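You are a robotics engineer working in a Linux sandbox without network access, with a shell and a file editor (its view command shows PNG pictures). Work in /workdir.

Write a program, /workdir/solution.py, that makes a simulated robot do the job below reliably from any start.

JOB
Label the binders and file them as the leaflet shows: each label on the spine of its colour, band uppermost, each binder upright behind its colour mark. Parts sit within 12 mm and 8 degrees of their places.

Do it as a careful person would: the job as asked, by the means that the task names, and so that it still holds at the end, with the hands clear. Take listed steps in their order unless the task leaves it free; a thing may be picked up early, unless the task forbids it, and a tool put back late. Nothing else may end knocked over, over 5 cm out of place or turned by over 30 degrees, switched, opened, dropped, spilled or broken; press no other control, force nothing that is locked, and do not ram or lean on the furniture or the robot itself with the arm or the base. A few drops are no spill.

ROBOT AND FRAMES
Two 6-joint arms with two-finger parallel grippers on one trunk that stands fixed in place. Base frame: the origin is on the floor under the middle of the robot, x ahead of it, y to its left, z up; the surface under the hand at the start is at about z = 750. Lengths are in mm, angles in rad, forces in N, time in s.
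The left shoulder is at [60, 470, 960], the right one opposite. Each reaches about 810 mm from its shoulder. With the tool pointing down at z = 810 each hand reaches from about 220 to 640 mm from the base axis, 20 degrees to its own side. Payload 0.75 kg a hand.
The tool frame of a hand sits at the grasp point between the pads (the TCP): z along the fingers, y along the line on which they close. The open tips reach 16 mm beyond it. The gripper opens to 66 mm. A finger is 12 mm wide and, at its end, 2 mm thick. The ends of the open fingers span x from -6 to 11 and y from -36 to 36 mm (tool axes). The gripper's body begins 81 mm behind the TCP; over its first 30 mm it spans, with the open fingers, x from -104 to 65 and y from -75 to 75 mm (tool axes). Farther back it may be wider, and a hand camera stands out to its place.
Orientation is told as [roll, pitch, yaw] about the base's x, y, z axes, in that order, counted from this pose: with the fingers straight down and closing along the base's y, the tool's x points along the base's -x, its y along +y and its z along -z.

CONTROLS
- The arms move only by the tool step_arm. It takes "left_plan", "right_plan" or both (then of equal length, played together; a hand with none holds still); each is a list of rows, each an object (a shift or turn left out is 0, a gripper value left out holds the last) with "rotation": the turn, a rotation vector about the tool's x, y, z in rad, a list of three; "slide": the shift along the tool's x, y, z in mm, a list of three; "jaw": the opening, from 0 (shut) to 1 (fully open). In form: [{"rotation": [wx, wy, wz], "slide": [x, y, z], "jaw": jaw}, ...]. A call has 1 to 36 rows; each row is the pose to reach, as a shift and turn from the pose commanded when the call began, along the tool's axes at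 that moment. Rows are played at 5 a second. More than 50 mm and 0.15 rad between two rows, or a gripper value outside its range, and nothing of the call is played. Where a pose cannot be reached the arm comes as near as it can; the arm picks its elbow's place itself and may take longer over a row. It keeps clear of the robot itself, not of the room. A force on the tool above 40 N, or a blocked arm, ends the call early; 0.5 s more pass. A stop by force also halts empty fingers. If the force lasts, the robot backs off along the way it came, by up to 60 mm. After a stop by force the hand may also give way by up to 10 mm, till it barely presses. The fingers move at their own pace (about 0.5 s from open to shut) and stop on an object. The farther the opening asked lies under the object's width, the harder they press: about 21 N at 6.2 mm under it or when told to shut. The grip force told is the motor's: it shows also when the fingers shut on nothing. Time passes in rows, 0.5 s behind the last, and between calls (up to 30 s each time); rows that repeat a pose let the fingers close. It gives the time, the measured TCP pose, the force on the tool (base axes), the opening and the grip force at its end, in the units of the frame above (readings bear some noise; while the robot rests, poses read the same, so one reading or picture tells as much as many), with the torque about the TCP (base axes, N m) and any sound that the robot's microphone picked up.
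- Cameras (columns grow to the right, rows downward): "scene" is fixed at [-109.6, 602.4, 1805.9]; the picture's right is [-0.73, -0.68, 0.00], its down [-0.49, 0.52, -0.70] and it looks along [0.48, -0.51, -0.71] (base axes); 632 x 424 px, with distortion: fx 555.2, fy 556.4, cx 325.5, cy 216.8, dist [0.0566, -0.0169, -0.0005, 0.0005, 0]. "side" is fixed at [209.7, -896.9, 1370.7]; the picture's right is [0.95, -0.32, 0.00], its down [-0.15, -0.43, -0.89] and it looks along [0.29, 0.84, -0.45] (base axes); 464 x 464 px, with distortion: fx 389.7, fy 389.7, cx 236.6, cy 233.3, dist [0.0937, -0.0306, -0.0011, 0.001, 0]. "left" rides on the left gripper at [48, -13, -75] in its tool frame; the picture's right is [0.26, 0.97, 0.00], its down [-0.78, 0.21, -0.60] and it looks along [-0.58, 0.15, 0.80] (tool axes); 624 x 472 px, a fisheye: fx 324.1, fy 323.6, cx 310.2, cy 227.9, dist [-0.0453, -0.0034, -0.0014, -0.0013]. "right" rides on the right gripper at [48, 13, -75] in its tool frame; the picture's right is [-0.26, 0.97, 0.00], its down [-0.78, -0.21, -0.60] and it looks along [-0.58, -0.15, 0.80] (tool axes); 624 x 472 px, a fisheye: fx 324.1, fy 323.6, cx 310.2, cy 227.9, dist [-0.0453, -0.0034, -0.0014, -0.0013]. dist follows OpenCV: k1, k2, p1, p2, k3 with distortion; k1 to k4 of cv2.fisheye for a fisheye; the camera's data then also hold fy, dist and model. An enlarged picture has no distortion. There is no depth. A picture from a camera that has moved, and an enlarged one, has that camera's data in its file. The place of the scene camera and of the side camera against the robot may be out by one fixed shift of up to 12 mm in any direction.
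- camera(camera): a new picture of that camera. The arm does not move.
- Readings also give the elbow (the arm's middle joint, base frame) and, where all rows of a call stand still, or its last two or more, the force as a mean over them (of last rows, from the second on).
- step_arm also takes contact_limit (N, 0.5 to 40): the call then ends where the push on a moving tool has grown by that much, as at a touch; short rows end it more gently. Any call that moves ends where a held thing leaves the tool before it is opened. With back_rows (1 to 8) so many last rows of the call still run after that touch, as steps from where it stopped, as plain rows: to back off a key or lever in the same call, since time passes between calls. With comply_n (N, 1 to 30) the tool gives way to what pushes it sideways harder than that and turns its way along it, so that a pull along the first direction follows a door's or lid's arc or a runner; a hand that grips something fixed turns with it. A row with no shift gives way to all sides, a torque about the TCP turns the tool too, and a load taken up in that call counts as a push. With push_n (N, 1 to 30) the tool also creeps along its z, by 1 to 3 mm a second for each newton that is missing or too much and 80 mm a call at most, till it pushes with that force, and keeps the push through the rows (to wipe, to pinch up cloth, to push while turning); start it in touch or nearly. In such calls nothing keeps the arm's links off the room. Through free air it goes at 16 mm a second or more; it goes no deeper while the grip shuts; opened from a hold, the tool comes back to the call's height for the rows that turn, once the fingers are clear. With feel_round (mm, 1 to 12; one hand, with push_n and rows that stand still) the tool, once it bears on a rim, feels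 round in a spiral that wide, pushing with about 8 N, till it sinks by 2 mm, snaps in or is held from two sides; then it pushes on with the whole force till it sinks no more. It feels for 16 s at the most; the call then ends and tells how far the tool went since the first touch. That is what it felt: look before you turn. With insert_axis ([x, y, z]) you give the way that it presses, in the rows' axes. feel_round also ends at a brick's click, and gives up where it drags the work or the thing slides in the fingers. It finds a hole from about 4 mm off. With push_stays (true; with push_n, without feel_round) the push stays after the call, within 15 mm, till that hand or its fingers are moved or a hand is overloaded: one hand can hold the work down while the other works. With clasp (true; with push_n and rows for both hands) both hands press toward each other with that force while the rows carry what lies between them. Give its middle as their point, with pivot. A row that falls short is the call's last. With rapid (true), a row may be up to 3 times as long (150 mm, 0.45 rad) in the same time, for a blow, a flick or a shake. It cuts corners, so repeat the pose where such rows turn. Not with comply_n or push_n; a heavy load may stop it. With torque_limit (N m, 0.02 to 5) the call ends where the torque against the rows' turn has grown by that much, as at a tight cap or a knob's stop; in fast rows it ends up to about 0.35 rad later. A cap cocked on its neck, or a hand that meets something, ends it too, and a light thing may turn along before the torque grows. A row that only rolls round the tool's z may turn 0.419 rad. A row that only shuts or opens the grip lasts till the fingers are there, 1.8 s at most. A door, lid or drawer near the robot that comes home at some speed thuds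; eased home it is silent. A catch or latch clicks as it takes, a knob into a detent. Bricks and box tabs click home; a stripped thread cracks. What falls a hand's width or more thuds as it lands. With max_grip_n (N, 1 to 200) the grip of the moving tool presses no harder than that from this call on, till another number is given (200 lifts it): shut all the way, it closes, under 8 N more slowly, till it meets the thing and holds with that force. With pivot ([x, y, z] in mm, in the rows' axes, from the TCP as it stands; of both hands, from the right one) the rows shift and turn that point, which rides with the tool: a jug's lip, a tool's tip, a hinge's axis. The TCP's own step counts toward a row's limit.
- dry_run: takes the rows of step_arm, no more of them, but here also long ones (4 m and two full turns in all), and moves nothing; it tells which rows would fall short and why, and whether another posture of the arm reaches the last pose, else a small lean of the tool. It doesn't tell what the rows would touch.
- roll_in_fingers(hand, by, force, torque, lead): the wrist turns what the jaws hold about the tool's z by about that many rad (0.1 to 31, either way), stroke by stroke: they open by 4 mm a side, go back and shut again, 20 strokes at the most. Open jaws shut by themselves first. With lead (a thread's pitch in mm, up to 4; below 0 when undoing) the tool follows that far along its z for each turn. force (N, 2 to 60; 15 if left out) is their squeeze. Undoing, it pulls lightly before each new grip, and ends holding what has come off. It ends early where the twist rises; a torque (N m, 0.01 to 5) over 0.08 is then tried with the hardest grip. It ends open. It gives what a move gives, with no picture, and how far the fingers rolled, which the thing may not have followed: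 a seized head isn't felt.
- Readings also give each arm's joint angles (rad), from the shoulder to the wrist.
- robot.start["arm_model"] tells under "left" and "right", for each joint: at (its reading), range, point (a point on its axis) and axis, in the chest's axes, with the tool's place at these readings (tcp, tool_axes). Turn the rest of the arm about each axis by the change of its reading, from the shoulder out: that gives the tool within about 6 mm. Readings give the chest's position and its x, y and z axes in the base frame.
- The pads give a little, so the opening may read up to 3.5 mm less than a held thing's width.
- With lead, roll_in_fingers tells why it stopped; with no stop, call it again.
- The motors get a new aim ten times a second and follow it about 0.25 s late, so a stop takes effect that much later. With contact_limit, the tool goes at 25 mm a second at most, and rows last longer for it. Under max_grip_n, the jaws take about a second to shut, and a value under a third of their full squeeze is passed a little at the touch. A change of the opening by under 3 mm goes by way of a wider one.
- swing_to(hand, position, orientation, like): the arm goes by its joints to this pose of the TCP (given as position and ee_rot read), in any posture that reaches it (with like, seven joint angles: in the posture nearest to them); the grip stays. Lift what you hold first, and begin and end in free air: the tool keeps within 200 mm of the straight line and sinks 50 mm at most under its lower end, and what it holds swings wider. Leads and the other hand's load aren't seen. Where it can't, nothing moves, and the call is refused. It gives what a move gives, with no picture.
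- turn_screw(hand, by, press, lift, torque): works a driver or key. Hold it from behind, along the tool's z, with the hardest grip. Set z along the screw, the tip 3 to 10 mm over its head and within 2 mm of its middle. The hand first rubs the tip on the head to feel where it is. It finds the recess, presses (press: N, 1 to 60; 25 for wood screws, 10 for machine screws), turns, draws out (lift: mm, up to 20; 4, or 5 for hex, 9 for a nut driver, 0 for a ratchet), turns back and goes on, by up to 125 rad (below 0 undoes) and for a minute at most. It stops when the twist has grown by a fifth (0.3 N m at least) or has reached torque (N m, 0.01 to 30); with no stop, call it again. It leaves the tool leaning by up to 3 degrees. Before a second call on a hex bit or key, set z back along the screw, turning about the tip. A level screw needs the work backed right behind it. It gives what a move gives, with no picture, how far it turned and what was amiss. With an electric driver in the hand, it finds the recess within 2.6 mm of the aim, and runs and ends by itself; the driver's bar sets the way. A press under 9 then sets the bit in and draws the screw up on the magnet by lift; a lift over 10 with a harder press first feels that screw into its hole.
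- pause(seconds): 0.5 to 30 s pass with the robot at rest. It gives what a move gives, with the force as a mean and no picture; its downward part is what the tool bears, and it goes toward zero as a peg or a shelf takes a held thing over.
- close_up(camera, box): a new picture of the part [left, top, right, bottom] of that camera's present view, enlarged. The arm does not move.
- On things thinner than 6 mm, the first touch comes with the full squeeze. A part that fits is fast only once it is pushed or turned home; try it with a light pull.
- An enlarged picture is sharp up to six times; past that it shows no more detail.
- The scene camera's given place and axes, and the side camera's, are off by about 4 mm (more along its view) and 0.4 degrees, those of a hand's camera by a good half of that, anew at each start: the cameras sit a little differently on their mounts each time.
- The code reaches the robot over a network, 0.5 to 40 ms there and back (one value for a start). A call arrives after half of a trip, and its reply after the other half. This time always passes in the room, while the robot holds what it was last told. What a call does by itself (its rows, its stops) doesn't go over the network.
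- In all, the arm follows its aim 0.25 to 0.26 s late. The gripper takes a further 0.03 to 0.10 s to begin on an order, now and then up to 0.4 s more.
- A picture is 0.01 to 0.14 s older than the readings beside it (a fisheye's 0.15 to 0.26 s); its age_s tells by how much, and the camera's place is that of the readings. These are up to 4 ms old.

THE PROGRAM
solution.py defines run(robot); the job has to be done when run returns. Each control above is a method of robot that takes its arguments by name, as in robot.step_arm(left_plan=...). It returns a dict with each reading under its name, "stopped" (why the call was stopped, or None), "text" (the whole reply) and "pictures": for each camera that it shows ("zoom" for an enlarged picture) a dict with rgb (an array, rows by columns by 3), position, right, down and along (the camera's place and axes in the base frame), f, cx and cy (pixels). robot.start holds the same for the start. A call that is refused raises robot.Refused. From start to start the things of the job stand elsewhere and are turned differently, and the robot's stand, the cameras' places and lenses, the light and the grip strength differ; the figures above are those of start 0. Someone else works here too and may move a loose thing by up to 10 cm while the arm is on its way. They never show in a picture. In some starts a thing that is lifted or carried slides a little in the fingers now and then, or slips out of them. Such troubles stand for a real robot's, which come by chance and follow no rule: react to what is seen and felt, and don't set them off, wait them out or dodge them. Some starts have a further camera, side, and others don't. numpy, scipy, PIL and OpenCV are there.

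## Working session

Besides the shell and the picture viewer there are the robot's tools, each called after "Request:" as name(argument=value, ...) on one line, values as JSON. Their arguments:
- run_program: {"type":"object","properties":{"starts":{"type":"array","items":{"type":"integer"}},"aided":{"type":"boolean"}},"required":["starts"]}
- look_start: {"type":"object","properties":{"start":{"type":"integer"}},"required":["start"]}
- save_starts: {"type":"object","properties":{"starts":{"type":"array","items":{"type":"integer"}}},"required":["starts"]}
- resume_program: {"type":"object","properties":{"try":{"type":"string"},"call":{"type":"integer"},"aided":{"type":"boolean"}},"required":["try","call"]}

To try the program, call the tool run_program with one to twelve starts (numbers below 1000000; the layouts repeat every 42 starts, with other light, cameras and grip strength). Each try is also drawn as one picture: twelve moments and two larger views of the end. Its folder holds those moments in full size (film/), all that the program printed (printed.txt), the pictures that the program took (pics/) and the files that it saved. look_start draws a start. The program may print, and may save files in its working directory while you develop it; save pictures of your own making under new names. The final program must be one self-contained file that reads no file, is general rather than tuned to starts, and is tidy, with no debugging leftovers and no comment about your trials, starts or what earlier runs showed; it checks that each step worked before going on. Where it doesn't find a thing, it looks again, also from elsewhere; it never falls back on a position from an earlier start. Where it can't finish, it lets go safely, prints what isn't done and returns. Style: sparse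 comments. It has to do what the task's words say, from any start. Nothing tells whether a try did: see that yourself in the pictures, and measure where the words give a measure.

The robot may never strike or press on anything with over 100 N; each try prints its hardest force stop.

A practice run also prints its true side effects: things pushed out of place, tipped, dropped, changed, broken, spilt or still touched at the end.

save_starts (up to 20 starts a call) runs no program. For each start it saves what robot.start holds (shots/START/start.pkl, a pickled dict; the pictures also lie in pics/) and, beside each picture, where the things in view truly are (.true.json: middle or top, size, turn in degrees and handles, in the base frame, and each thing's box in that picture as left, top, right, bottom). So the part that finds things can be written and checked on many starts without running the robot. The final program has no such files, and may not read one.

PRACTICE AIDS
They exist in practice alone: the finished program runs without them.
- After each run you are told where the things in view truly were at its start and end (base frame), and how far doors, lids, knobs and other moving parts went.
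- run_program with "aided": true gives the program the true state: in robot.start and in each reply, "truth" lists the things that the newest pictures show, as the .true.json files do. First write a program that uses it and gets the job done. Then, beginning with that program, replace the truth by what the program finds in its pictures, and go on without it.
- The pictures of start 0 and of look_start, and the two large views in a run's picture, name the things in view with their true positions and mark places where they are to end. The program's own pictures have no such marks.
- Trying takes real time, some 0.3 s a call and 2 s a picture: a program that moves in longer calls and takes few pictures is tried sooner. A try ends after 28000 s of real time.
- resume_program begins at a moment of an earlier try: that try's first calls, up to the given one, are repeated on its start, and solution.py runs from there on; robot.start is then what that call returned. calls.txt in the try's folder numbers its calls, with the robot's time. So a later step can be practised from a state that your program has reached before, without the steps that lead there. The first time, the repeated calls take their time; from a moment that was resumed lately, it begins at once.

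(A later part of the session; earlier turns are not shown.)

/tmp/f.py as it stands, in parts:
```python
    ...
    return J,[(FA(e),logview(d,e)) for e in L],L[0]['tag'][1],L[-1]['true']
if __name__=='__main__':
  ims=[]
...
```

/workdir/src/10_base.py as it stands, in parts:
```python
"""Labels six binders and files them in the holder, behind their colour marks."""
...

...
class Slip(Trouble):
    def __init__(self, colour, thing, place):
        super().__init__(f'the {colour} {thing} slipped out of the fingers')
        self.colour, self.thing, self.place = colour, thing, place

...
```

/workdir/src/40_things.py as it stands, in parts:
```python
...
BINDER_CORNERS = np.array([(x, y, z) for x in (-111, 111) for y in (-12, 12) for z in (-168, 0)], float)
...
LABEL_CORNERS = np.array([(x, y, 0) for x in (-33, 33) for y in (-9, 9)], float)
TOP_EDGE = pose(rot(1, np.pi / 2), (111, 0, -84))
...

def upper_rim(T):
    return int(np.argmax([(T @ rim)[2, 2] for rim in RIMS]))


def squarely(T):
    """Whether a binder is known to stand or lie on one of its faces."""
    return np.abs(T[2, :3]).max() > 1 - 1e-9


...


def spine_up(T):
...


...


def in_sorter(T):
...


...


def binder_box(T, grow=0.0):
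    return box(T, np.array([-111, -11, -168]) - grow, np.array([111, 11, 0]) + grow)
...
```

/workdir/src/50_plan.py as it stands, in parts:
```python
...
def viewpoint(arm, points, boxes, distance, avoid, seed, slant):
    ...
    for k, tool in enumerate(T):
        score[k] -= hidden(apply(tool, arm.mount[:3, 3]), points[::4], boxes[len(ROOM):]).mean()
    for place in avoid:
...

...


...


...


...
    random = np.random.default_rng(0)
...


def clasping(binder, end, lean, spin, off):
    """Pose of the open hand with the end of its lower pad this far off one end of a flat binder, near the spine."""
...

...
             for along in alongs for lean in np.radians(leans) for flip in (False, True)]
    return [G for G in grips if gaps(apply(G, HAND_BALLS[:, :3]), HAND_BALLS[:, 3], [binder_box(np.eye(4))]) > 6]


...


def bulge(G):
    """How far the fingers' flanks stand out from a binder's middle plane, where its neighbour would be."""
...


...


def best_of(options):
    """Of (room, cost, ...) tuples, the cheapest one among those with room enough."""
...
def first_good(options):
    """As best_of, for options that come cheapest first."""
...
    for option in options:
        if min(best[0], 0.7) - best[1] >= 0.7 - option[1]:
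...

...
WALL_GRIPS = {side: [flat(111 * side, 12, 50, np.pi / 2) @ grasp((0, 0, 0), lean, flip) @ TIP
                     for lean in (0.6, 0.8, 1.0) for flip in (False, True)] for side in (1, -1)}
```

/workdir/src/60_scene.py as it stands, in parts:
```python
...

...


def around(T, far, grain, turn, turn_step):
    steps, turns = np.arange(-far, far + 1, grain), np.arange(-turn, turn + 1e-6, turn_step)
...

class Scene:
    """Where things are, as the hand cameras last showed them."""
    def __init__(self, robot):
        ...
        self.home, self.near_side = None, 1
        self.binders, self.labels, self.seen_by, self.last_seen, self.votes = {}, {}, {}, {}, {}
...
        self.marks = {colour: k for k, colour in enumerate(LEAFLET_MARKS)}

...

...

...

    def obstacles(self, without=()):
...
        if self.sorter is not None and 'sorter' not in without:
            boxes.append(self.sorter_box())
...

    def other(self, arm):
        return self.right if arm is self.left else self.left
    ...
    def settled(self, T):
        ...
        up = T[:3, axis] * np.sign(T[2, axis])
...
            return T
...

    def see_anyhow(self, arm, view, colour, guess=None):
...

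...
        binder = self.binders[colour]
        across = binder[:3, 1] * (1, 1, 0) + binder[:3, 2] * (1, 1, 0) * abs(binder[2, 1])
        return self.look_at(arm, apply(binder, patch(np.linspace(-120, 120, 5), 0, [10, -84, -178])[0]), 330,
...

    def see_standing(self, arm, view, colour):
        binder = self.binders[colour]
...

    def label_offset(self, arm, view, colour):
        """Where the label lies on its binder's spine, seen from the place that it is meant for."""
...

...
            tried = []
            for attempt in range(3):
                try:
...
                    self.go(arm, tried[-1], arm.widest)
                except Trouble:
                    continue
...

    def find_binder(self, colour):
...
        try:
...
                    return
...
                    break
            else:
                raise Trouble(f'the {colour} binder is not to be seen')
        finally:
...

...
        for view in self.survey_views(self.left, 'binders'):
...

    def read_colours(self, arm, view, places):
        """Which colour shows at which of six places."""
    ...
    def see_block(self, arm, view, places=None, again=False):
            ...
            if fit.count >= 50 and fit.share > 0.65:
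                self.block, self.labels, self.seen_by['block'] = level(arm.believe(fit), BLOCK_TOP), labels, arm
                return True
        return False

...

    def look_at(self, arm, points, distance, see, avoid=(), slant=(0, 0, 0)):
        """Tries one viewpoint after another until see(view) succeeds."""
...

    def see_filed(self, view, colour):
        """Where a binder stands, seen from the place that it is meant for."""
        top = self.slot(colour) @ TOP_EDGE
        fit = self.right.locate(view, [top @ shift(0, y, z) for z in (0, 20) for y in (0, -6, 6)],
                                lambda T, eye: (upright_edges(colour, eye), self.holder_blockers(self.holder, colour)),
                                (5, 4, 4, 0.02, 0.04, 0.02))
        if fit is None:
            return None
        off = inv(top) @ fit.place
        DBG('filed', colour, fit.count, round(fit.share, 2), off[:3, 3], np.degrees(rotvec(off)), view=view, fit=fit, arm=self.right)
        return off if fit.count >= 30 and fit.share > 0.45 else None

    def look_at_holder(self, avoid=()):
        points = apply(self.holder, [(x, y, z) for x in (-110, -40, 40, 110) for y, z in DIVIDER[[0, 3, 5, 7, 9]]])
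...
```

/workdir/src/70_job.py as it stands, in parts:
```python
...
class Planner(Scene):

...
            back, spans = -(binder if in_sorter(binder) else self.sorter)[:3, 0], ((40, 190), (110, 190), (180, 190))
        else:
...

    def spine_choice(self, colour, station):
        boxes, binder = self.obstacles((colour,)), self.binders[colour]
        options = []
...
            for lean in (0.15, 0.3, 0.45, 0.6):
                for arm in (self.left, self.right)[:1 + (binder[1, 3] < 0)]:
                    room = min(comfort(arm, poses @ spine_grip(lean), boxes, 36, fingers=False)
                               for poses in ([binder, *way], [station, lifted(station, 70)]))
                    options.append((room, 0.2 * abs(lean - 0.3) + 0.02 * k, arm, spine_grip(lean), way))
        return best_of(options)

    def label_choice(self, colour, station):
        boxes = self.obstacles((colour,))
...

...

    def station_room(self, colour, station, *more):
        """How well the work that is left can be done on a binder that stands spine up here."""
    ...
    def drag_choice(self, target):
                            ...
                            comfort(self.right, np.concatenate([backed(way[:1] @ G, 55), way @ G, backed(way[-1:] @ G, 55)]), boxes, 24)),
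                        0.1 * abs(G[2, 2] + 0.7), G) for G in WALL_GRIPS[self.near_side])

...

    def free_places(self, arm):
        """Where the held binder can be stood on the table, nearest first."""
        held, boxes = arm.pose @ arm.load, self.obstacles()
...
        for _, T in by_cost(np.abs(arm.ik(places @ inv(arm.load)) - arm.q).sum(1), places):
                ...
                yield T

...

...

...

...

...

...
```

```bash
cd /workdir; cp -r src src_v42; cat > /tmp/e.py <<'EOF'
exec(open('/tmp/sub.py').read())
# ---- planning helpers
between(50,'def tipped(','def clasping(','''def tipping_sense(binder, rim):
    return 2 - (rim - upper_rim(binder)) % 4


def tipped(binder, rim=TOP):
    """Poses of a standing binder that is tipped about a lower corner to bring this rim up, and then lifted."""
    upper, sense = upper_rim(binder), tipping_sense(binder, rim)
    corner = RIMS[upper] @ shift(-sense * DEPTHS[rim] / 2, 0, -DEPTHS[upper])
    way = [binder @ corner @ pose(rot(1, -sense * angle)) @ inv(corner) for angle in np.radians([12, 24, 36, 48])]
    return np.array(way + [lifted(way[-1], 35)])


def shoved(binder, spots, moves, stiffness):
    """Poses of a lying binder as each of many points on it is moved over the table; stiffness (mm) is how little it turns."""
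    T, way = np.tile(binder, (len(spots), 1, 1)), []
    for share in np.arange(6) / 6:
        spot = spots + share * moves
        out = (spot - (T @ MIDDLE)[:, :3, 3]) * (1, 1, 0)
        R = rot(2, np.cross(out, moves / 6)[:, 2] / (stiffness ** 2 + (out * out).sum(1)))
        T = T.copy()
        T[:, :3, 3] -= spot
        T[:, :3] = R @ T[:, :3]
        T[:, :3, 3] += spot + moves / 6
        way.append(T)
    return np.stack(way, 1)


def random_strokes(binder, n):
    """Fingertip strokes that press on a lying binder's cover or push at its side: start, move and whether they press."""
    random = np.random.default_rng(0)
    presses, rims = random.random(n) < 0.4, (binder @ np.array(RIMS))[random.integers(0, 4, n)]
    along = (norm(rims[:, :3, 3] - (binder @ MIDDLE)[:3, 3], axis=1) < 100) * 27 + 70
    at_side = rims[:, :3, 3] + rims[:, :3, 0] * (along * random.uniform(-1, 1, n))[:, None]
    on_cover = apply(binder @ MIDDLE, random.uniform(-1, 1, (n, 3)) * (90, 0, 64) + 11 * np.sign(binder[2, 1]) * Y)
    spots = np.where(presses[:, None], on_cover, at_side)
    headings = np.arctan2(-rims[:, 1, 2], -rims[:, 0, 2]) + random.uniform(-1, 1, n) * np.where(presses, np.pi, 0.5)
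    moves = rot(2, headings)[:, 0] * (1, -1, 0) * random.uniform(15, np.where(presses, 220, 150))[:, None]
    low = spots[:, 2] < apply(binder, BINDER_CORNERS)[:, 2].min() + np.where(presses, 50, 25)
    return spots[low], moves[low], presses[low]


''')
between(50,'def top_grips(','def best_of(','''def rim_grips(rim, alongs, leans, depth=lambda lean: 23 * np.cos(lean) + 1):
    """Grips on a rim of a binder that keep the hand's body off it."""
    grips = [RIMS[rim] @ grasp((along, 0, -depth(lean)), lean, flip) @ TIP
             for along in alongs for lean in np.radians(leans) for flip in (False, True)]
    return [G for G in grips if gaps(apply(G, HAND_BALLS[:, :3]), HAND_BALLS[:, 3], [binder_box(np.eye(4))]) > 6]


FLANKS = np.linspace([(8.2, 5.6, 15.3), (-0.7, 5.6, 15.3)], [(21, 30, -45), (-31, 30, -53)], 40).reshape(-1, 3)


def bulge(G):
    """How far the fingers' flanks stand out from a binder's middle plane, where its neighbour would be."""
    x, _, z = apply(G, FLANKS * (1, 0, 1)).T
    return 11 + FLANKS[(x < 113) & (np.abs(z + 84) < 86), 1].max()


def finger_gap(T, opening, boxes):
    return gaps(apply(T, np.vstack([(FLANKS + (0, opening / 2, 0)) * (1, side, 1) for side in (1, -1)])), 0, boxes).min()


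''')
between(50,'TIPPING_GRIPS =','WALL_GRIPS','''TIPPING_GRIPS = {(rim, sense): rim_grips(rim, [-45 * sense], sense * np.array([20, 35, 50]), lambda lean: 28)
                 for rim in range(4) for sense in (1, -1)}
LIFTING_GRIPS = [rim_grips(rim, [0, -22, 22, -45, 45], range(-60, 61, 15)) for rim in range(4)]
FILING_GRIPS = [G for G in LIFTING_GRIPS[TOP] if bulge(G) < 33]
''')
sub(50,'TIPPING = np.radians([0, 12, 24, 36, 48])\n','')
sub(50,'''    best = next(options)
    for option in options:''','''    best = next(options, (-1, 0))
    for option in options:''')
# ---- predicates move to things
between(60,'def upper_rim(','class Scene','')
sub(40,'def binder_box(','''def upper_rim(T):
    return int(np.argmax([(T @ rim)[2, 2] for rim in RIMS]))


def squarely(T):
    """Whether a binder is known to stand or lie on one of its faces."""
    return np.abs(T[2, :3]).max() > 1 - 1e-9


def standing(T):
    return squarely(T) and abs(T[2, 1]) < 0.5


def spine_up(T):
    return standing(T) and upper_rim(T) == SPINE


def upright(T):
    return standing(T) and upper_rim(T) == TOP


def in_sorter(T):
    return spine_up(T) and T[2, 3] > STAND_TOP + 4


def over(T, boxes, margin=0):
    """Whether a binder's middle is over any of the boxes."""
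    return gaps((T @ MIDDLE)[None, :3, 3] * (1, 1, 0) + TABLE * Z, 0, boxes).min() <= margin


def binder_box(''')
sub(60,'''        floor = TABLE
        if self.sorter is not None and gaps(middle[None, :3, 3] * (1, 1, 0) + TABLE * Z, 0, [self.sorter_box()]) < 0:
            floor += SORTER_TOP - STAND_TOP
        height = floor + (111, 11, 84)[axis]
        in_holder = gaps(middle[None, :3, 3] * (1, 1, 0) + TABLE * Z, 0, holder_boxes(self.holder)).min() < 20
        if up[2] < 0.997 or abs(middle[2, 3] - height) > 12 or in_holder:
            return T
        upright = Rotation.align_vectors([Z], [up])[0].as_matrix() @ T[:3, :3]
        return pose(upright, (*middle[:2, 3], height)) @ inv(MIDDLE)
''','''        height = TABLE + (111, 11, 84)[axis] + (SORTER_TOP - STAND_TOP) * self.over_sorter(T)
        if up[2] < 0.997 or abs(middle[2, 3] - height) > 12 or self.over_holder(T):
            return T
        return pose(Rotation.align_vectors([Z], [up])[0].as_matrix() @ T[:3, :3], (*middle[:2, 3], height)) @ inv(MIDDLE)
''')
sub(60,'''    def obstacles(self, without=()):
        boxes = list(ROOM)
''','''    def over_sorter(self, binder, margin=0):
        return self.sorter is not None and over(binder, [self.sorter_box()], margin)

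    def over_holder(self, binder):
        return over(binder, holder_boxes(self.holder), 20)

    def obstacles(self, without=()):
        boxes = ROOM + self.unknown
''')
sub(60,"        self.laid, self.stuck, self.filed = set(), set(), set()\n","        self.laid, self.stuck, self.filed, self.unknown = set(), set(), set(), []\n")
sub(60,'boxes[len(ROOM):]','boxes[len(ROOM):]') if False else None
between(60,'    def look_at_binder(','    def label_offset(','''    def look_at_binder(self, arm, colour, avoid=()):
        binder = self.binders[colour]
        across = binder[:3, 1] * (1, 1, 0) + binder[:3, 2] * (1, 1, 0) * abs(binder[2, 1])
        return self.look_at(arm, apply(binder, patch(np.linspace(-120, 120, 5), 0, [10, -84, -178])[0]), 330,
                            lambda view: self.see_anyhow(arm, view, colour), avoid, 0.5 * across / max(norm(across), 1))

    def see_standing(self, arm, view, colour):
        binder = self.binders[colour]
        return (self.see_upright if upright(binder) else self.see_binder if spine_up(binder) else self.see_anyhow)(arm, view, colour)

''')
between(60,'    def find_binder(','    def read_colours(','''    def views_around(self, place, distance):
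        """Pictures of a place from the nearer hand, from the other, and then of the whole table."""
        points = patch(np.linspace(-0.4, 0.4, 3) * distance, np.linspace(-0.45, 0.45, 4) * distance, [10, 0.3 * distance])[0]
        for arm in sorted(self.arms.values(), key=lambda arm: norm(SHOULDER[arm.side] - place)):
            tried = []
            for attempt in range(3):
                try:
                    tried.append(viewpoint(arm, points + (*place[:2], TABLE), self.obstacles(), distance, tried, attempt, (0, 0, 0)))
                    self.go(arm, tried[-1], arm.widest)
                except Trouble:
                    continue
                yield arm, arm.view()
        for arm, thing in ((self.left, 'binders'), (self.right, 'block'), (self.right, 'holder')):
            yield from ((arm, view) for view in self.survey_views(arm, thing))

    def find_binder(self, colour):
        """Looks for a binder that has fallen or been moved, and finds out which way round it is."""
        place, sights = apply(self.last_seen.get(colour, self.sorter), (0, 0, -84)), []
        self.unknown = [box(shift(*place[:2]), (-170, -170, 0), (170, 170, 975))]
        self.votes.pop(colour, None)
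        solid = self.blockers() + holder_cores(self.holder)
        alike = [box(self.block, (-60, -120, -3), (36, 120, 3)), box(self.holder, (-112, -96, 5), (112, -88, 38))]
        try:
            for arm, view in self.views_around(place, 380):
                if self.see_binder(arm, view, colour, SORTER_PLACES):
                    return
                sights.append(Silhouette(view, arm.camera, colour, solid, alike))
                if any(self.see_anyhow(arm, view, colour, guess) for guess in search_binder(sights[-2:], solid + ROOM[1:2])[:4]):
                    break
            else:
                raise Trouble(f'the {colour} binder is not to be seen')
        finally:
            self.unknown = []
        tried = [arm.pose]
        while len(tried) < 5 and self.look_at_binder(arm, colour, tried) and not self.tell_sides(colour):
            tried.append(arm.pose)
        self.tell_sides(colour)
        DBG('found', colour, apply(self.binders[colour], (0, 0, -84)), self.binders[colour][2, :3] * 100, self.votes[colour]); tell(colour + ' binder')

    def find_binders(self):
        for view in self.survey_views(self.left, 'binders'):
            if all([self.see_binder(self.left, view, c, SORTER_PLACES) for c in LEAFLET_MARKS if c not in self.binders]):
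                break
        if not self.binders:
            raise Trouble('the binders are not to be seen')
        places = np.array(list(self.binders.values()))
        self.sorter = flat(*places[:, :2, 3].mean(0), TABLE, np.median([yaw_of(T) for T in places]))

''')
sub(60,'''def around(T''','''SORTER_PLACES = grid(np.arange(330, 660, 8), np.arange(20, 620, 8), SORTER_TOP, np.arange(-0.8, 0.81, 0.08))


def around(T''')
sub(80,'''        self.find_binders(LEAFLET_MARKS)
        places = np.array(list(self.binders.values()))
        self.sorter = flat(*places[:, :2, 3].mean(0), TABLE, np.median([yaw_of(T) for T in places]))
''','''        self.find_binders()
''')
# ---- planner
between(70,'    def spine_choice(','    def label_choice(','''    def exits(self, binder):
        """Ways to lift a binder clear of what it stands in."""
        if self.over_holder(binder):
            back, spans = -self.holder[:3, 1], ((98, 92), (84, 142), (14, 209))
        elif self.over_sorter(binder, 60) or in_sorter(binder):
            back, spans = -self.sorter[:3, 0], ((40, 190), (110, 190), (180, 190))
        else:
            return [np.array([lifted(binder, 45)])]
        return [np.array([lifted(binder, 58), shift(*back * far + up * Z) @ binder]) for far, up in spans]

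    def spine_choice(self, colour, station):
        boxes, binder = self.obstacles((colour,)), self.binders[colour]
        options = []
        for k, way in enumerate(self.exits(binder)):
            for lean in (0.15, 0.3, 0.45, 0.6):
                for arm in (self.left, self.right)[:1 + (binder[1, 3] < 0)]:
                    room = min(comfort(arm, poses @ spine_grip(lean), boxes, 36, fingers=False)
                               for poses in ([binder, *way], [station, lifted(station, 70)]))
                    options.append((room, 0.2 * abs(lean - 0.3) + 0.02 * k, arm, spine_grip(lean), way))
        return best_of(options)

''')
sub(70,"back, spans = -self.sorter[:3, 0], ((40","back, spans = -(binder if in_sorter(binder) else self.sorter)[:3, 0], ((40")
between(70,'    def tipping_choice(','    def station_room(','''    def tipping_choice(self, colour, binder, rim=TOP):
        boxes, way = self.obstacles((colour,)), tipped(binder, rim)
        room = min(binder_room(T, boxes) for T in (binder, way[-2]))
        return best_of((min(room, comfort(self.right, [backed(binder @ G, 60), binder @ G, *way @ G], boxes, 40)),
                        0.2 * abs((binder @ G)[2, 2] + 0.57) + 0.05 * ((binder @ G)[2, 0] < 0), G)
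                       for G in TIPPING_GRIPS[rim, tipping_sense(binder, rim)])

''')
between(70,'    def free_places(','    def clasp_choice(','''    def free_places(self, arm):
        """Where the held binder can be stood on the table, nearest first."""
        held, boxes = arm.pose @ arm.load, self.obstacles()
        rim = upper_rim(held)
        places = around(level(held @ RIMS[rim], TABLE + DEPTHS[rim]), 280, 35, 1.2, 0.4)
        places = np.array([flat(*place) for place in places]) @ inv(RIMS[rim])
        for _, T in by_cost(np.abs(arm.ik(places @ inv(arm.load)) - arm.q).sum(1), places):
            if binder_room(T, boxes) > 1 and comfort(arm, [lifted(T, 35) @ inv(arm.load), backed(T @ inv(arm.load), 60)], boxes) > 0.4:
                yield T

    def good_places(self, colour, rim):
        """Where a binder can stand with this rim up for its next step."""
        boxes, G = self.obstacles((colour,)), self.filing_choice(colour, self.holder)[2]

        def room(T):
            if rim == SPINE:
                return self.station_room(colour, T)
            if rim == TOP and colour in self.stuck:
                return self.top_room(colour, T, G)
            return self.tipping_choice(colour, T, TOP if rim == FORE else SPINE)[0]

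        places = grid([255, 290, 330, 375], np.arange(-300, 40, 40), TABLE + DEPTHS[rim], np.radians(np.arange(-180, 180, 20)))
        places = np.array([flat(*place) for place in places]) @ inv(RIMS[rim])
        rooms = np.array([room(T) if binder_room(T, boxes) > 0.8 else -1 for T in places])
        return places[rooms > np.clip(0.6 * rooms.max(), 0.1, 0.4)]

    def restand_choice(self, colour):
        """Hand, grip, way up and new place for a binder that cannot be worked on as it is."""
        binder, boxes, snug = self.binders[colour], self.obstacles((colour,)), self.over_holder(self.binders[colour])
        steps_left, opening = (1, 0, 1, 2) if colour in self.stuck else (0, 1, 2, 1), 32 if snug else 38
        holds, costs, places = [], [], {}
        for rim in range(4):
            rise = (binder @ RIMS[rim])[2, 2]
            if rise > 0.3:
                grips, ways = LIFTING_GRIPS[rim], self.exits(binder)
            elif rise > -0.3 and standing(binder) and binder_room(tipped(binder, rim)[-2], boxes) > 0.2:
                grips, ways = TIPPING_GRIPS[rim, tipping_sense(binder, rim)], [tipped(binder, rim)]
            else:
                continue
            for G, way, arm in product(grips, ways, self.arms.values()):
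                holds.append((arm, rim, G, way))
                costs.append(0.25 * steps_left[rim] + norm((way[-1] @ G - way[-1] @ MIDDLE)[:2, 3]) / 250 + 0.05 * (way[-1] @ G)[2, 2])

        def option(cost, arm, rim, G, way):
            room = comfort(arm, [backed(binder @ G, 60), binder @ G, *way @ G], boxes, fingers=False)
            if room > 0:
                room = min(room, (finger_gap(binder @ G, opening, boxes) + (12 if snug else 3)) / 12)
            if room > 0 and rim not in places:
                places[rim] = self.good_places(colour, rim)
            if room <= 0 or not len(places[rim]):
                return -1, cost
            q = arm.ik(places[rim] @ G)
            travel = np.abs(q - arm.ik(way[-1] @ G)).max(1) / 12 + 9 * (slack(q) < 0.05)
            at_place, _, place = first_good((comfort(arm, [lifted(T @ G, 35), T @ G, backed(T @ G, 60)], boxes, 44), far, T)
                                            for far, T in islice(by_cost(travel, places[rim]), 12))
            return min(room, at_place), cost, arm, G, opening, way, place

        return first_good(option(cost, *hold) for cost, hold in by_cost(costs, holds))

''')
sub(10,'from itertools import islice','from itertools import islice, product')
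s=open('/workdir/src/70_job.py').read().rstrip('\n')+'''

    def raising_places(self, colour):
        face = pose(rot(0, np.copysign(np.pi / 2, self.binders[colour][2, 1]))) @ inv(MIDDLE)
        places = grid(np.arange(280, 441, 20), np.arange(-320, 161, 30), TABLE + 11, np.radians([55, 72, 90, 108, 125]))
        places = np.array([flat(*place) @ half_turn @ face for place in places for half_turn in HALF_TURNS[:2]])
        boxes = self.obstacles((colour,))
        rooms = np.array([self.raising_room(colour, T) if binder_room(T, boxes) > 0.3 else -1 for T in places])
        return places[rooms > np.clip(0.75 * rooms.max(), 0.1, 0.45)]

    def stroke_choice(self, colour):
        """A stroke of the shut fingers that brings a fallen binder nearer to a place where it can be raised."""
        binder, boxes, goals = self.binders[colour], self.obstacles((colour,)), self.raising_places(colour)
        if not len(goals):
            return -1, 0
        spots, moves, presses = random_strokes(binder, 5000)
        ways = shoved(binder, spots, moves, np.where(presses, 500, 100))
        # A flat binder can slide a little way under the robot's platform.
        walls = [(shift(-60 * squarely(binder)) @ boxes[1][0], boxes[1][1])] + boxes[2:]
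        walls = [(T, half + 500 * np.abs(T[2, :3]).round()) for T, half in walls]
        before, free = (gaps(apply(T, BINDER_OUTLINE), 0, walls) for T in (binder, ways))
        corners = apply(ways[:, -1], BINDER_CORNERS[::3])[:, None, :, :2]
        left = norm(corners - apply(goals, BINDER_CORNERS[::3])[..., :2], axis=3).mean(2).min(1)
        costs = (left + 2 * np.maximum(-free[:, -1].min(1), 0) + 0.05 * norm(moves, axis=1)) / 150
        costs[(free < np.minimum(before, 10) - 2).any((1, 2))] += 9

        def option(cost, k):
            start = spots[k] - 20 * moves[k] / norm(moves[k]) * (not presses[k])
            start[2] = spots[k, 2] - 6 if presses[k] else TABLE + 9
            end = (*(spots + moves)[k, :2], max(start[2] - 8, TABLE + 16) if presses[k] else start[2])
            options = []
            for arm, turn, lean in product(self.arms.values(), (0, 0.8, -0.8), (0, 0.3)):
                away = start - SHOULDER[arm.side]
                tool = flat(0, 0, 0, np.arctan2(away[1], away[0]) + turn) @ grasp((0, 0, 0), lean) @ TIP
                path = np.array([shift(*point) @ tool for point in (start + 70 * Z, start, end, end + 50 * Z)])
                options.append((2 * comfort(arm, path, boxes[1:], 0), cost + 0.03 * abs(turn) + 0.1 * lean, arm, path, ways[k, -1]))
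            return best_of(options)

        return first_good(option(cost, k) for cost, k in islice(by_cost(costs, range(len(costs))), 400) if cost < 9)

'''
open('/workdir/src/70_job.py','w').write(s+'\n')
sub(40,'LABEL_CORNERS =','''BINDER_OUTLINE = np.linspace([(-111, 0, 0), (111, 0, 0), (111, 0, -168), (-111, 0, -168)],
                             [(111, 0, 0), (111, 0, -168), (-111, 0, -168), (-111, 0, 0)], 8, endpoint=False).reshape(-1, 3)
LABEL_CORNERS =''')
EOF
python3 /tmp/e.py; grep -n "TIPPING\b\|tipped(" src/*.py | grep -v "^src/50"
```

```text
src/70_job.py:45:        boxes, way = self.obstacles((colour,)), tipped(binder, rim)
src/70_job.py:161:            elif rise > -0.3 and standing(binder) and binder_room(tipped(binder, rim)[-2], boxes) > 0.2:
src/70_job.py:162:                grips, ways = TIPPING_GRIPS[rim, tipping_sense(binder, rim)], [tipped(binder, rim)]
src/80_steps.py:180:            arm.slide(*[tipped(binder, a) @ inv(arm.load) for a in TIPPING[1:]], step=20)
```

```bash
cd /workdir; cat > /tmp/e.py <<'EOF'
exec(open('/tmp/sub.py').read())
between(80,'        if not (self.see_binder(arm, arm.view(), colour) if spine_up(place)','    def bring(','''        if spine_up(place):
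            seen = self.see_binder(arm, arm.view(), colour)
        else:
            seen = (self.look_at_upright if upright(place) else self.look_at_binder)(arm, colour)
        if not seen:
            raise Lost(colour)
        tell(colour + ' spine label', colour + ' binder')

    def carry(self, arm, colour, G, approach, opening, way, place):
        """Takes a binder, leads it along a way that was planned from where it was thought to be, and stands it down."""
        planned = self.binders[colour]
        self.grip_binder(arm, colour, G, approach, opening)
        arm.slide(*(arm.pose @ arm.load @ inv(planned) @ way @ inv(arm.load)), step=20)
        self.set_down(arm, place)

''')
sub(80,'''        planned = self.binders[colour]
        self.grip_binder(arm, colour, G, lambda T: lifted(T, 45), 36)
        arm.slide(*[shift(*(T - planned)[:3, 3]) @ arm.pose for T in way], step=20)
        self.set_down(arm, station)
''','''        self.carry(arm, colour, G, lambda T: lifted(T, 45), 36, way, station)
''')
sub(80,'''        if room < -0.4:
            raise Trouble(f'there is no room to work on the {colour} binder')
        arm, G, way = self.spine_choice(colour, station)[2:]
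''','''        reach, _, arm, G, way = self.spine_choice(colour, station)
        if min(room + 0.4, reach + 0.4 * in_sorter(self.binders[colour])) < 0:
            return self.restand(colour)
''')
between(80,'    def stand_upright(','    def raise_binder(','''    def stand_upright(self, colour):
        """Tips a binder up by its top, and stands it where it can be taken for filing."""
        G = self.tipping_choice(colour, self.binders[colour])[2]
        room, _, place = self.upright_choice(colour, G)
        DBG('stand', room, (place @ TOP_EDGE)[:3, 3], np.degrees(yaw_of(place @ TOP_EDGE)).round())
        self.carry(self.right, colour, G, lambda T: backed(T, 60), 40, tipped(self.binders[colour]), place)

    def restand(self, colour):
        """Brings a binder that has fallen, or stands wrongly or out of reach, one step nearer to being worked on."""
        binder = self.binders[colour]
        room, _, *plan = self.restand_choice(colour)
        DBG('restand', room, *([plan[0].side, plan[1][:3, 3], upper_rim(plan[-1]), apply(plan[-1], (0, 0, -84))] if room > 0 else []))
        if room > 0:
            arm, G, opening, way, place = plan
            self.carry(arm, colour, G, lambda T: backed(T, 60), opening, way, place)
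        elif standing(binder):
            raise Trouble(f'no hand can take the {colour} binder')
        elif squarely(binder) and self.raising_room(colour, binder) > 0.1:
            self.raise_binder(colour)
        else:
            self.shove(colour)

    def shove(self, colour):
        room, _, *plan = self.stroke_choice(colour)
        if room <= 0:
            raise Trouble(f'the {colour} binder lies where no hand can move it')
        (arm, path, expected), planned = plan, self.binders[colour]
        DBG('shove', room, arm.side, path[1][:3, 3], path[2][:3, 3], apply(expected, (0, 0, -84)), np.degrees(yaw_of(expected @ inv(planned))))
        if self.seen_by.get(colour) is not arm and not self.look_at_binder(arm, colour):
            raise Lost(colour)
        self.go(arm, path[0], 66)
        self.see_anyhow(arm, arm.view(), colour)
        change = shift(*((self.binders[colour] - planned) @ MIDDLE)[:3, 3] * (1, 1, 0))
        above, start, end, clear = change @ path
        arm.jaw(0, max_grip_n=200)
        try:
            arm.settle(lifted(start, 25), 2)
            arm.slide(start, step=6)
            show(arm, 'touch', start)
            arm.slide(end, step=10)
            show(arm, 'shoved', end)
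        finally:
            self.binders[colour] = change @ expected
            arm.slide(lifted(arm.pose, 50), step=20)
        self.go(arm, lifted(arm.pose, 1), 66) if False else None
        if not self.look_at_binder(arm, colour, tries=1):
            self.lose(colour)
        else:
            DBG('   turned', np.degrees(yaw_of(self.binders[colour] @ inv(planned)))); tell(colour + ' binder')

''')
sub(80,"        self.go(arm, lifted(arm.pose, 1), 66) if False else None\n","")
sub(80,"        above, start, end, clear = change @ path\n","        start, end = change @ path[1:3]\n")
sub(60,"def look_at(self, arm, points, distance, see, avoid=(), slant=(0, 0, 0)):","def look_at(self, arm, points, distance, see, avoid=(), slant=(0, 0, 0), tries=3):")
sub(60,"        for attempt in range(3):\n            tried.append(viewpoint(arm, points, self.obstacles(), distance * (1","        for attempt in range(tries):\n            tried.append(viewpoint(arm, points, self.obstacles(), distance * (1")
sub(60,"def look_at_binder(self, arm, colour, avoid=()):","def look_at_binder(self, arm, colour, avoid=(), tries=3):")
sub(60,"avoid, 0.5 * across / max(norm(across), 1))","avoid, 0.5 * across / max(norm(across), 1), tries)")
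sub(60,"    def other(self, arm):",'''    def lose(self, colour):
        self.filed.discard(colour)
        self.last_seen[colour] = self.binders.pop(colour)

    def other(self, arm):''')
sub(80,'''(18, lambda arm: hoisted(binder, paths[arm], 165)))
            self.see_overhang(colour); tell(colour + ' binder')
            play((6, lambda arm: lifted(hands[arm], -25)))''','''(18, lambda arm: hoisted(binder, paths[arm], 165)),
                 (8, hands.get))
            play((6, lambda arm: lifted(hands[arm], -25)))''')
sub(80,'''            return self.stand_upright(colour)
        self.grip_binder''','''            return self.restand(colour)
        self.grip_binder''')
between(80,'''        self.filed.add(colour)
        arm.release(27)''',None,'''        self.filed.add(colour)
        arm.release(27)
        arm.slide(backed(arm.pose, 45), step=15)
        view = arm.view()
        self.glimpse_holder(view)
        if not self.see_filed(view, colour):
            self.check_filed([colour])
        tell(colour + ' binder', 'binder holder', colour + ' spine label')

    def check_filed(self, colours):
        """Looks at the holder; a binder that does not show in its place is sought anew."""
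        doubtful = set(colours)

        def see(view):
            if self.see_holder(view):
                doubtful.difference_update([colour for colour in doubtful if self.see_filed(view, colour)])
            return not doubtful

        points = apply(self.holder, [(x, y, z) for x in (-110, -40, 40, 110) for y, z in ((-92, 0), (-84, 228), (84, 228))])
        self.look_at(self.right, points, 330, see)
        for colour in doubtful:
            self.filed.discard(colour)
            self.last_seen[colour] = self.slot(colour)

    def put_label_back(self, arm):
        colour = arm.colour
        k = self.places_on_block[colour]

        def goal(height):
            return lifted(self.block @ label_place(k) @ inv(arm.label), height)

        self.home_in(arm, lambda: goal(35), lambda view: self.see_block(arm, view), abreast=False, within=2)
        arm.settle(goal(1), 1, step=8)
        arm.release(30)
        self.labels[colour] = k
        arm.slide(lifted(arm.pose, 40), step=15)

    def step(self, colour, later):
        """Does the next thing that this binder needs."""
        binder = self.binders.get(colour)
        holding = next((arm for arm in self.arms.values() if arm.label is not None), None)
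        if holding and (binder is None or not spine_up(binder) or in_sorter(binder)):
            self.put_label_back(holding)
        elif holding:
            self.lay_label(colour, holding)
        elif binder is None:
            self.find_binder(colour)
        elif colour in self.stuck and in_place(inv(self.slot(colour) @ TOP_EDGE) @ binder @ TOP_EDGE):
            self.filed.add(colour)
            del self.binders[colour]
        elif colour in self.stuck and upright(binder):
            self.place_holder([colour, *later])
            self.file(colour)
        elif not spine_up(binder):
            self.restand(colour)
        elif in_sorter(binder) or self.badly_placed(colour):
            self.place_holder([colour, *later])
            self.bring(colour)
        elif colour in self.labels:
            self.take_label(colour)
        elif colour not in self.laid:
            raise Trouble(f'the {colour} label is lost')
        elif colour not in self.stuck:
            self.press_label(colour)
        else:
            self.stand_upright(colour)

    def let_go(self, arm):
        """Stands a held binder on the table."""
        arm.view(top=True)
        for place in islice(self.free_places(arm), 0, 30, 10):
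            try:
                return self.set_down(arm, place)
            except Trouble:
                if arm.load is None:
                    raise

    def draw_back(self, arm):
        """Opens a hand that has lost its load, and lifts it off."""
        arm.jaw(30, 2)
        ways = [shift(-back, 0, up) @ arm.pose for up in (110, 70, 30) for back in (0, 40)]
        arm.slide(next((T for T in ways if slack(arm.ik(T)) > 0), arm.pose), step=20)
        arm.anchor()

    def recover(self, trouble):
        if isinstance(trouble, Slip):
            self.last_seen[trouble.colour if trouble.thing == 'binder' else trouble.colour + ' label'] = trouble.place
            self.draw_back(trouble.arm)
        elif isinstance(trouble, Lost) and trouble.name in self.binders:
            self.lose(trouble.name)
        for arm in self.arms.values():
            if arm.load is not None:
                self.let_go(arm)
        if isinstance(trouble, Lost) and trouble.name == 'holder':
            self.look_at_holder() or self.find_holder()
        elif isinstance(trouble, Lost) and trouble.name == 'block':
            self.look_at_block(self.right)

    def attempt(self, action, *arguments):
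        """Whether an action went through; if not, it puts things in order for another try."""
        try:
            action(*arguments)
            return True
        except Trouble as trouble:
            note(self, trouble)
            if action != self.recover or isinstance(trouble, (Slip, Lost)):
                self.attempt(self.recover, trouble)
            return False

    def finish(self, colour, later):
        troubles = 0
        for _ in range(40):
            if colour in self.filed or troubles > 4:
                break
            troubles += not self.attempt(self.step, colour, later)
        for arm in self.arms.values():
            if arm.label is not None:
                self.attempt(self.put_label_back, arm)

    def work(self):
        if not (self.attempt(self.survey) or self.attempt(self.survey)):
            return
        self.label_and_file()

    def label_and_file(self):
        order = sorted(LEAFLET_MARKS, key=lambda colour: self.marks[colour] * self.near_side)
        for _ in range(2):
            for colour in order:
                DBG('=====', colour)
                self.finish(colour, [c for c in order if c != colour and c not in self.filed])
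            self.attempt(self.return_holder)
            self.attempt(self.check_filed, set(self.filed))
            if len(self.filed) == len(order):
                break
        for arm in self.arms.values():
            self.attempt(self.rest, arm)

''')
between(80,'    def place_holder(','    def grip_binder(','''    def holder_drawn_out(self):
        return self.home is not None and apart(self.holder, self.home)[0] > 35

    def return_holder(self, colours=()):
        """Puts the holder back near its place, if the slots of these colours can be reached there."""
        if self.holder_drawn_out():
            target = shift(*(self.holder - self.home)[:3, 3] * 20 / apart(self.holder, self.home)[0]) @ self.home
            needed = 0.15 if len(self.filed) >= 4 else 0.5
            if all(self.filing_choice(c, target)[0] > needed for c in colours) and self.drag_choice(target)[0] > 0:
                self.drag_holder(target)

    def place_holder(self, colours):
        """Draws the holder nearer for the slots that are out of reach, and puts it back once those are filled."""
        self.return_holder(colours[:2])
        if self.filing_choice(colours[0], self.holder)[0] <= (0.1 if len(self.filed) >= 4 else 0.3):
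            room, _, target = self.pull_choice(colours[:3])
            if room > 0:
                home = self.holder if self.home is None else self.home
                self.drag_holder(target)
                self.home = home

''')
between(60,'    def see_filed(','    def look_at_holder(','''    def see_filed(self, view, colour):
        """Whether a binder shows upright in its slot."""
        top = self.slot(colour) @ TOP_EDGE
        fit = self.right.locate(view, [top @ shift(0, y, z) for z in (0, 20) for y in (0, -6, 6)],
                                lambda T, eye: (upright_edges(colour, eye), self.holder_blockers(self.holder, colour)),
                                (5, 4, 4, 0.02, 0.04, 0.02))
        if fit is None:
            return False
        off = inv(top) @ fit.place
        DBG('filed', colour, fit.count, round(fit.share, 2), off[:3, 3], np.degrees(rotvec(off)), view=view, fit=fit, arm=self.right)
        return fit.count >= 30 and fit.share > 0.45 and in_place(off)

''')
sub(40,'def binder_box(','''def in_place(off):
    """Whether a binder's top, seen from where it belongs, is there; pictures tell its height least well."""
    return (np.abs(off[:3, 3]) < (12, 12, 16)).all() and norm(rotvec(off)) < np.radians(6)


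def binder_box(''')
sub(10,'''    def __init__(self, colour, thing, place):
        super().__init__(f'the {colour} {thing} slipped out of the fingers')
        self.colour, self.thing, self.place = colour, thing, place''','''    def __init__(self, arm, thing, place):
        super().__init__(f'the {arm.colour} {thing} slipped out of the fingers')
        self.arm, self.colour, self.thing, self.place = arm, arm.colour, thing, place''')
sub(20,'Slip(self.colour, thing','Slip(self, thing')
sub(60,'''                self.block, self.labels, self.seen_by['block'] = level(arm.believe(fit), BLOCK_TOP), labels, arm
''','''                self.block, self.labels, self.seen_by['block'] = level(arm.believe(fit), BLOCK_TOP), labels, arm
                self.places_on_block.update(labels)
''')
sub(60,"        self.binders, self.labels, self.seen_by, self.last_seen, self.votes = {}, {}, {}, {}, {}\n","        self.binders, self.labels, self.places_on_block = {}, {}, {}\n        self.seen_by, self.last_seen, self.votes = {}, {}, {}\n")
sub(20,'''self.heed(self.robot.step_arm(**{self.side + '_plan': self.plan(part, jaw)}, **options), part[-1])''','''self.heed(step_arm(self.robot, **{self.side + '_plan': self.plan(part, jaw)}, **options), part[-1])''')
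sub(20,"    reply = robot.step_arm(**{arm.side","    reply = step_arm(robot, **{arm.side")
sub(20,'class Arm:','''def step_arm(robot, **arguments):
    try:
        return robot.step_arm(**arguments)
    except robot.Refused as refusal:
        raise Trouble(f'a move was refused: {refusal}') from None


class Arm:''')
EOF
python3 /tmp/e.py; bash mk.sh; cat > /tmp/g3.py <<'EOF'
exec(open('/tmp/f.py').read().split('if __name__')[0])
def DBG(*a,**k): pass
from multiprocessing import Pool
def one(s):
    J=truejob(s); out=[]
    if J.block is None: return s,'noblock'
    P=np.array(list(J.binders.values())); J.sorter=flat(*P[:,:2,3].mean(0),750,np.median([yaw_of(T) for T in P]))
    J.near_side = 1 if apply(inv(J.holder), SHOULDER['right'])[0] > 0 else -1
    order=sorted(LEAFLET_MARKS, key=lambda c: J.marks[c]*J.near_side); c=order[0]
    if J.filing_choice(c,J.holder)[0]<.3: J.holder=J.pull_choice(order[:3])[2]
    J.binders[c]=flat(300,0,761,0)@pose(rot(0,np.pi/2))@inv(MIDDLE)
    t=time.time(); G=J.raising_places(c)
    if not len(G): return s,0
    M=(G@MIDDLE)[:,:3,3]
    return s,len(G),round(J.raising_room(c,G[0]),2),'near',int((G[:,0,2]<0).sum()),M[:,:2].min(0).round(),M[:,:2].max(0).round(),round(time.time()-t)
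with Pool(4) as p:
    for r in p.map(one,range(0,40,2)): print(*r)
EOF
nproc; OMP_NUM_THREADS=1 python3 /tmp/g3.py
```

```text
2367 solution.py
2
0 1 0.61 near 1 [ 300. -230.] [ 300. -230.] 2
2 1 0.14 near 1 [ 300. -230.] [ 300. -230.] 2
4 15 0.45 near 6 [ 280. -320.] [320. -80.] 2
6 79 0.45 near 31 [ 280. -320.] [380.  40.] 9
8 noblock
10 20 0.45 near 8 [ 280. -320.] [ 340. -110.] 4
12 59 0.46 near 34 [ 280. -170.] [400. 160.] 10
14 109 0.67 near 60 [ 280. -260.] [440.  70.] 14
16 109 0.58 near 48 [ 280. -200.] [420. -80.] 10
18 155 0.45 near 78 [ 280. -320.] [400. 160.] 11
20 145 0.45 near 70 [ 280. -320.] [440. -20.] 10
22 78 0.45 near 29 [ 280. -320.] [380.  10.] 6
24 2 0.7 near 0 [280. 130.] [280. 160.] 1
26 64 0.61 near 22 [ 280. -230.] [400. 100.] 5
28 1 0.34 near 1 [300. -80.] [300. -80.] 2
30 35 0.72 near 21 [ 280. -260.] [340. -50.] 6
32 62 0.7 near 23 [ 280. -200.] [380.  10.] 4
34 133 0.45 near 61 [ 280. -320.] [420. 160.] 4
36 20 0.46 near 15 [ 280. -170.] [360. 100.] 3
38 1 0.25 near 1 [ 300. -290.] [ 300. -290.] 1
```

```bash
cd /workdir; cat > /tmp/e.py <<'EOF'
exec(open('/tmp/sub.py').read())
sub(70,'''            return comfort(arm, [lifted(T, 50), T, hoisted(binder, T, 165)], boxes, 66, fingers=False)''','''            reach = comfort(arm, [lifted(T, 50), T, hoisted(binder, T, 165)], boxes, 66, fingers=False)
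            return reach if reach <= 0 else min(reach, finger_gap(T, 66, boxes[1:]) / 15)''')
EOF
python3 /tmp/e.py; cat > /tmp/g4.py <<'EOF'
exec(open('/tmp/f.py').read().split('if __name__')[0])
def DBG(*a,**k): pass
from multiprocessing import Pool
def one(s):
    J=truejob(s); out=[]
    P=np.array(list(J.binders.values())); J.sorter=flat(*P[:,:2,3].mean(0),750,np.median([yaw_of(T) for T in P]))
    J.near_side = 1 if apply(inv(J.holder), SHOULDER['right'])[0] > 0 else -1
    order=sorted(LEAFLET_MARKS, key=lambda c: J.marks[c]*J.near_side); c=order[0]
    if J.filing_choice(c,J.holder)[0]<.3: J.holder=J.pull_choice(order[:3])[2]
    rnd=np.random.default_rng(s); face=pose(rot(0,np.pi/2))@inv(MIDDLE)
    J.binders[c]=flat(300,0,761,0)@face; G=J.raising_places(c); J.raising_places=lambda c:G
    for k in range(6):
        while True:
            T=flat(rnd.uniform(230,450),rnd.uniform(-400,400),761,rnd.uniform(-3.14,3.14))@face
            if binder_room(T,J.obstacles((c,))[1:])>0 and apply(T,BINDER_CORNERS)[:,0].min()>130: break
        J.binders[c]=T; n=0; r='ok'
        while J.raising_room(c,J.binders[c])<=0.1:
            n+=1; ch=J.stroke_choice(c)
            if ch[0]<=0: r='none'; break
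            if n>12: r='stuck'; break
            M=ch[-1]@MIDDLE; J.binders[c]=flat(*M[:2,3]+rnd.normal(size=2)*4,761,yaw_of(M)+rnd.normal()*0.04)@face
        M=J.binders[c]@MIDDLE
        out.append(f'{n}' if r=='ok' else f'{r}{n}@{M[0,3]:.0f},{M[1,3]:.0f},{np.degrees(yaw_of(M)):.0f}')
    return s,len(G),*out
with Pool(2) as p:
    for r in p.imap(one,[0,2,4,6,10,12,14,24,28,30,36,38]): print(*r,flush=True)
EOF
time OMP_NUM_THREADS=1 python3 /tmp/g4.py
```

```text
0 1 stuck13@260,146,113 stuck13@222,-73,91 stuck13@306,-223,26 stuck13@314,-242,54 stuck13@279,-224,-103 stuck13@251,-189,-176
2 1 stuck13@258,-115,118 stuck13@284,-231,-86 7 stuck13@271,-232,-105 stuck13@248,-122,124 stuck13@254,-230,-7
4 11 2 3 1 8 2 2
6 79 1 2 1 1 1 2
10 20 4 1 8 2 3 2
12 55 2 2 1 1 3 2
14 102 1 1 1 2 2 0
24 1 3 stuck13@235,48,-112 0 2 stuck13@227,37,-82 4
28 1 3 stuck13@332,-98,-56 0 stuck13@273,-146,-29 5 2
30 35 3 2 3 2 1 1
36 18 stuck13@260,-70,116 1 10 2 3 4
38 1 stuck13@276,96,34 stuck13@270,-279,-157 2 stuck13@261,-264,-161 9 stuck13@219,-150,-92
real	7m28.255s
user	13m48.335s
sys	0m8.370s
```

```bash
cd /workdir; cat > /tmp/g5.py <<'EOF'
exec(open('/tmp/f.py').read().split('if __name__')[0])
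def DBG(*a,**k): pass
def setup(s,pull=True):
    J=truejob(s)
    P=np.array(list(J.binders.values())); J.sorter=flat(*P[:,:2,3].mean(0),750,np.median([yaw_of(T) for T in P]))
    J.near_side = 1 if apply(inv(J.holder), SHOULDER['right'])[0] > 0 else -1
    order=sorted(LEAFLET_MARKS, key=lambda c: J.marks[c]*J.near_side); c=order[0]
    if pull and J.filing_choice(c,J.holder)[0]<.3: J.holder=J.pull_choice(order[:3])[2]
    return J,c
def topview(J,extra=(),title=''):
    im=np.full((330,620,3),255,'u1'); px=lambda P:np.c_[310-P[:,1]*.45,345-P[:,0]*.45].astype('i4')
    for bs,col in ((J.obstacles()[1:],(90,90,90)),(extra,(0,0,255))):
      for T,h in bs:
        P=apply(T,np.array([(x,y,z) for x in(-1,1) for y in(-1,1) for z in(-1,1)])*h); cv2.polylines(im,[cv2.convexHull(px(P))],True,col,1)
    cv2.putText(im,title,(5,15),0,.5,(0,0,0),1); return im
if __name__=='__main__':
  ims=[]
  for s in (0,2,24,28,38,36):
    J,c=setup(s); J.binders[c]=flat(300,0,761,0)@pose(rot(0,np.pi/2))@inv(MIDDLE); G=J.raising_places(c); J.binders.pop(c)
    ims.append(topview(J,[binder_box(T) for T in G[:3]],str(s)))
  sheet(ims,2)
EOF
python3 /tmp/g5.py
```

```text
(no output)
```

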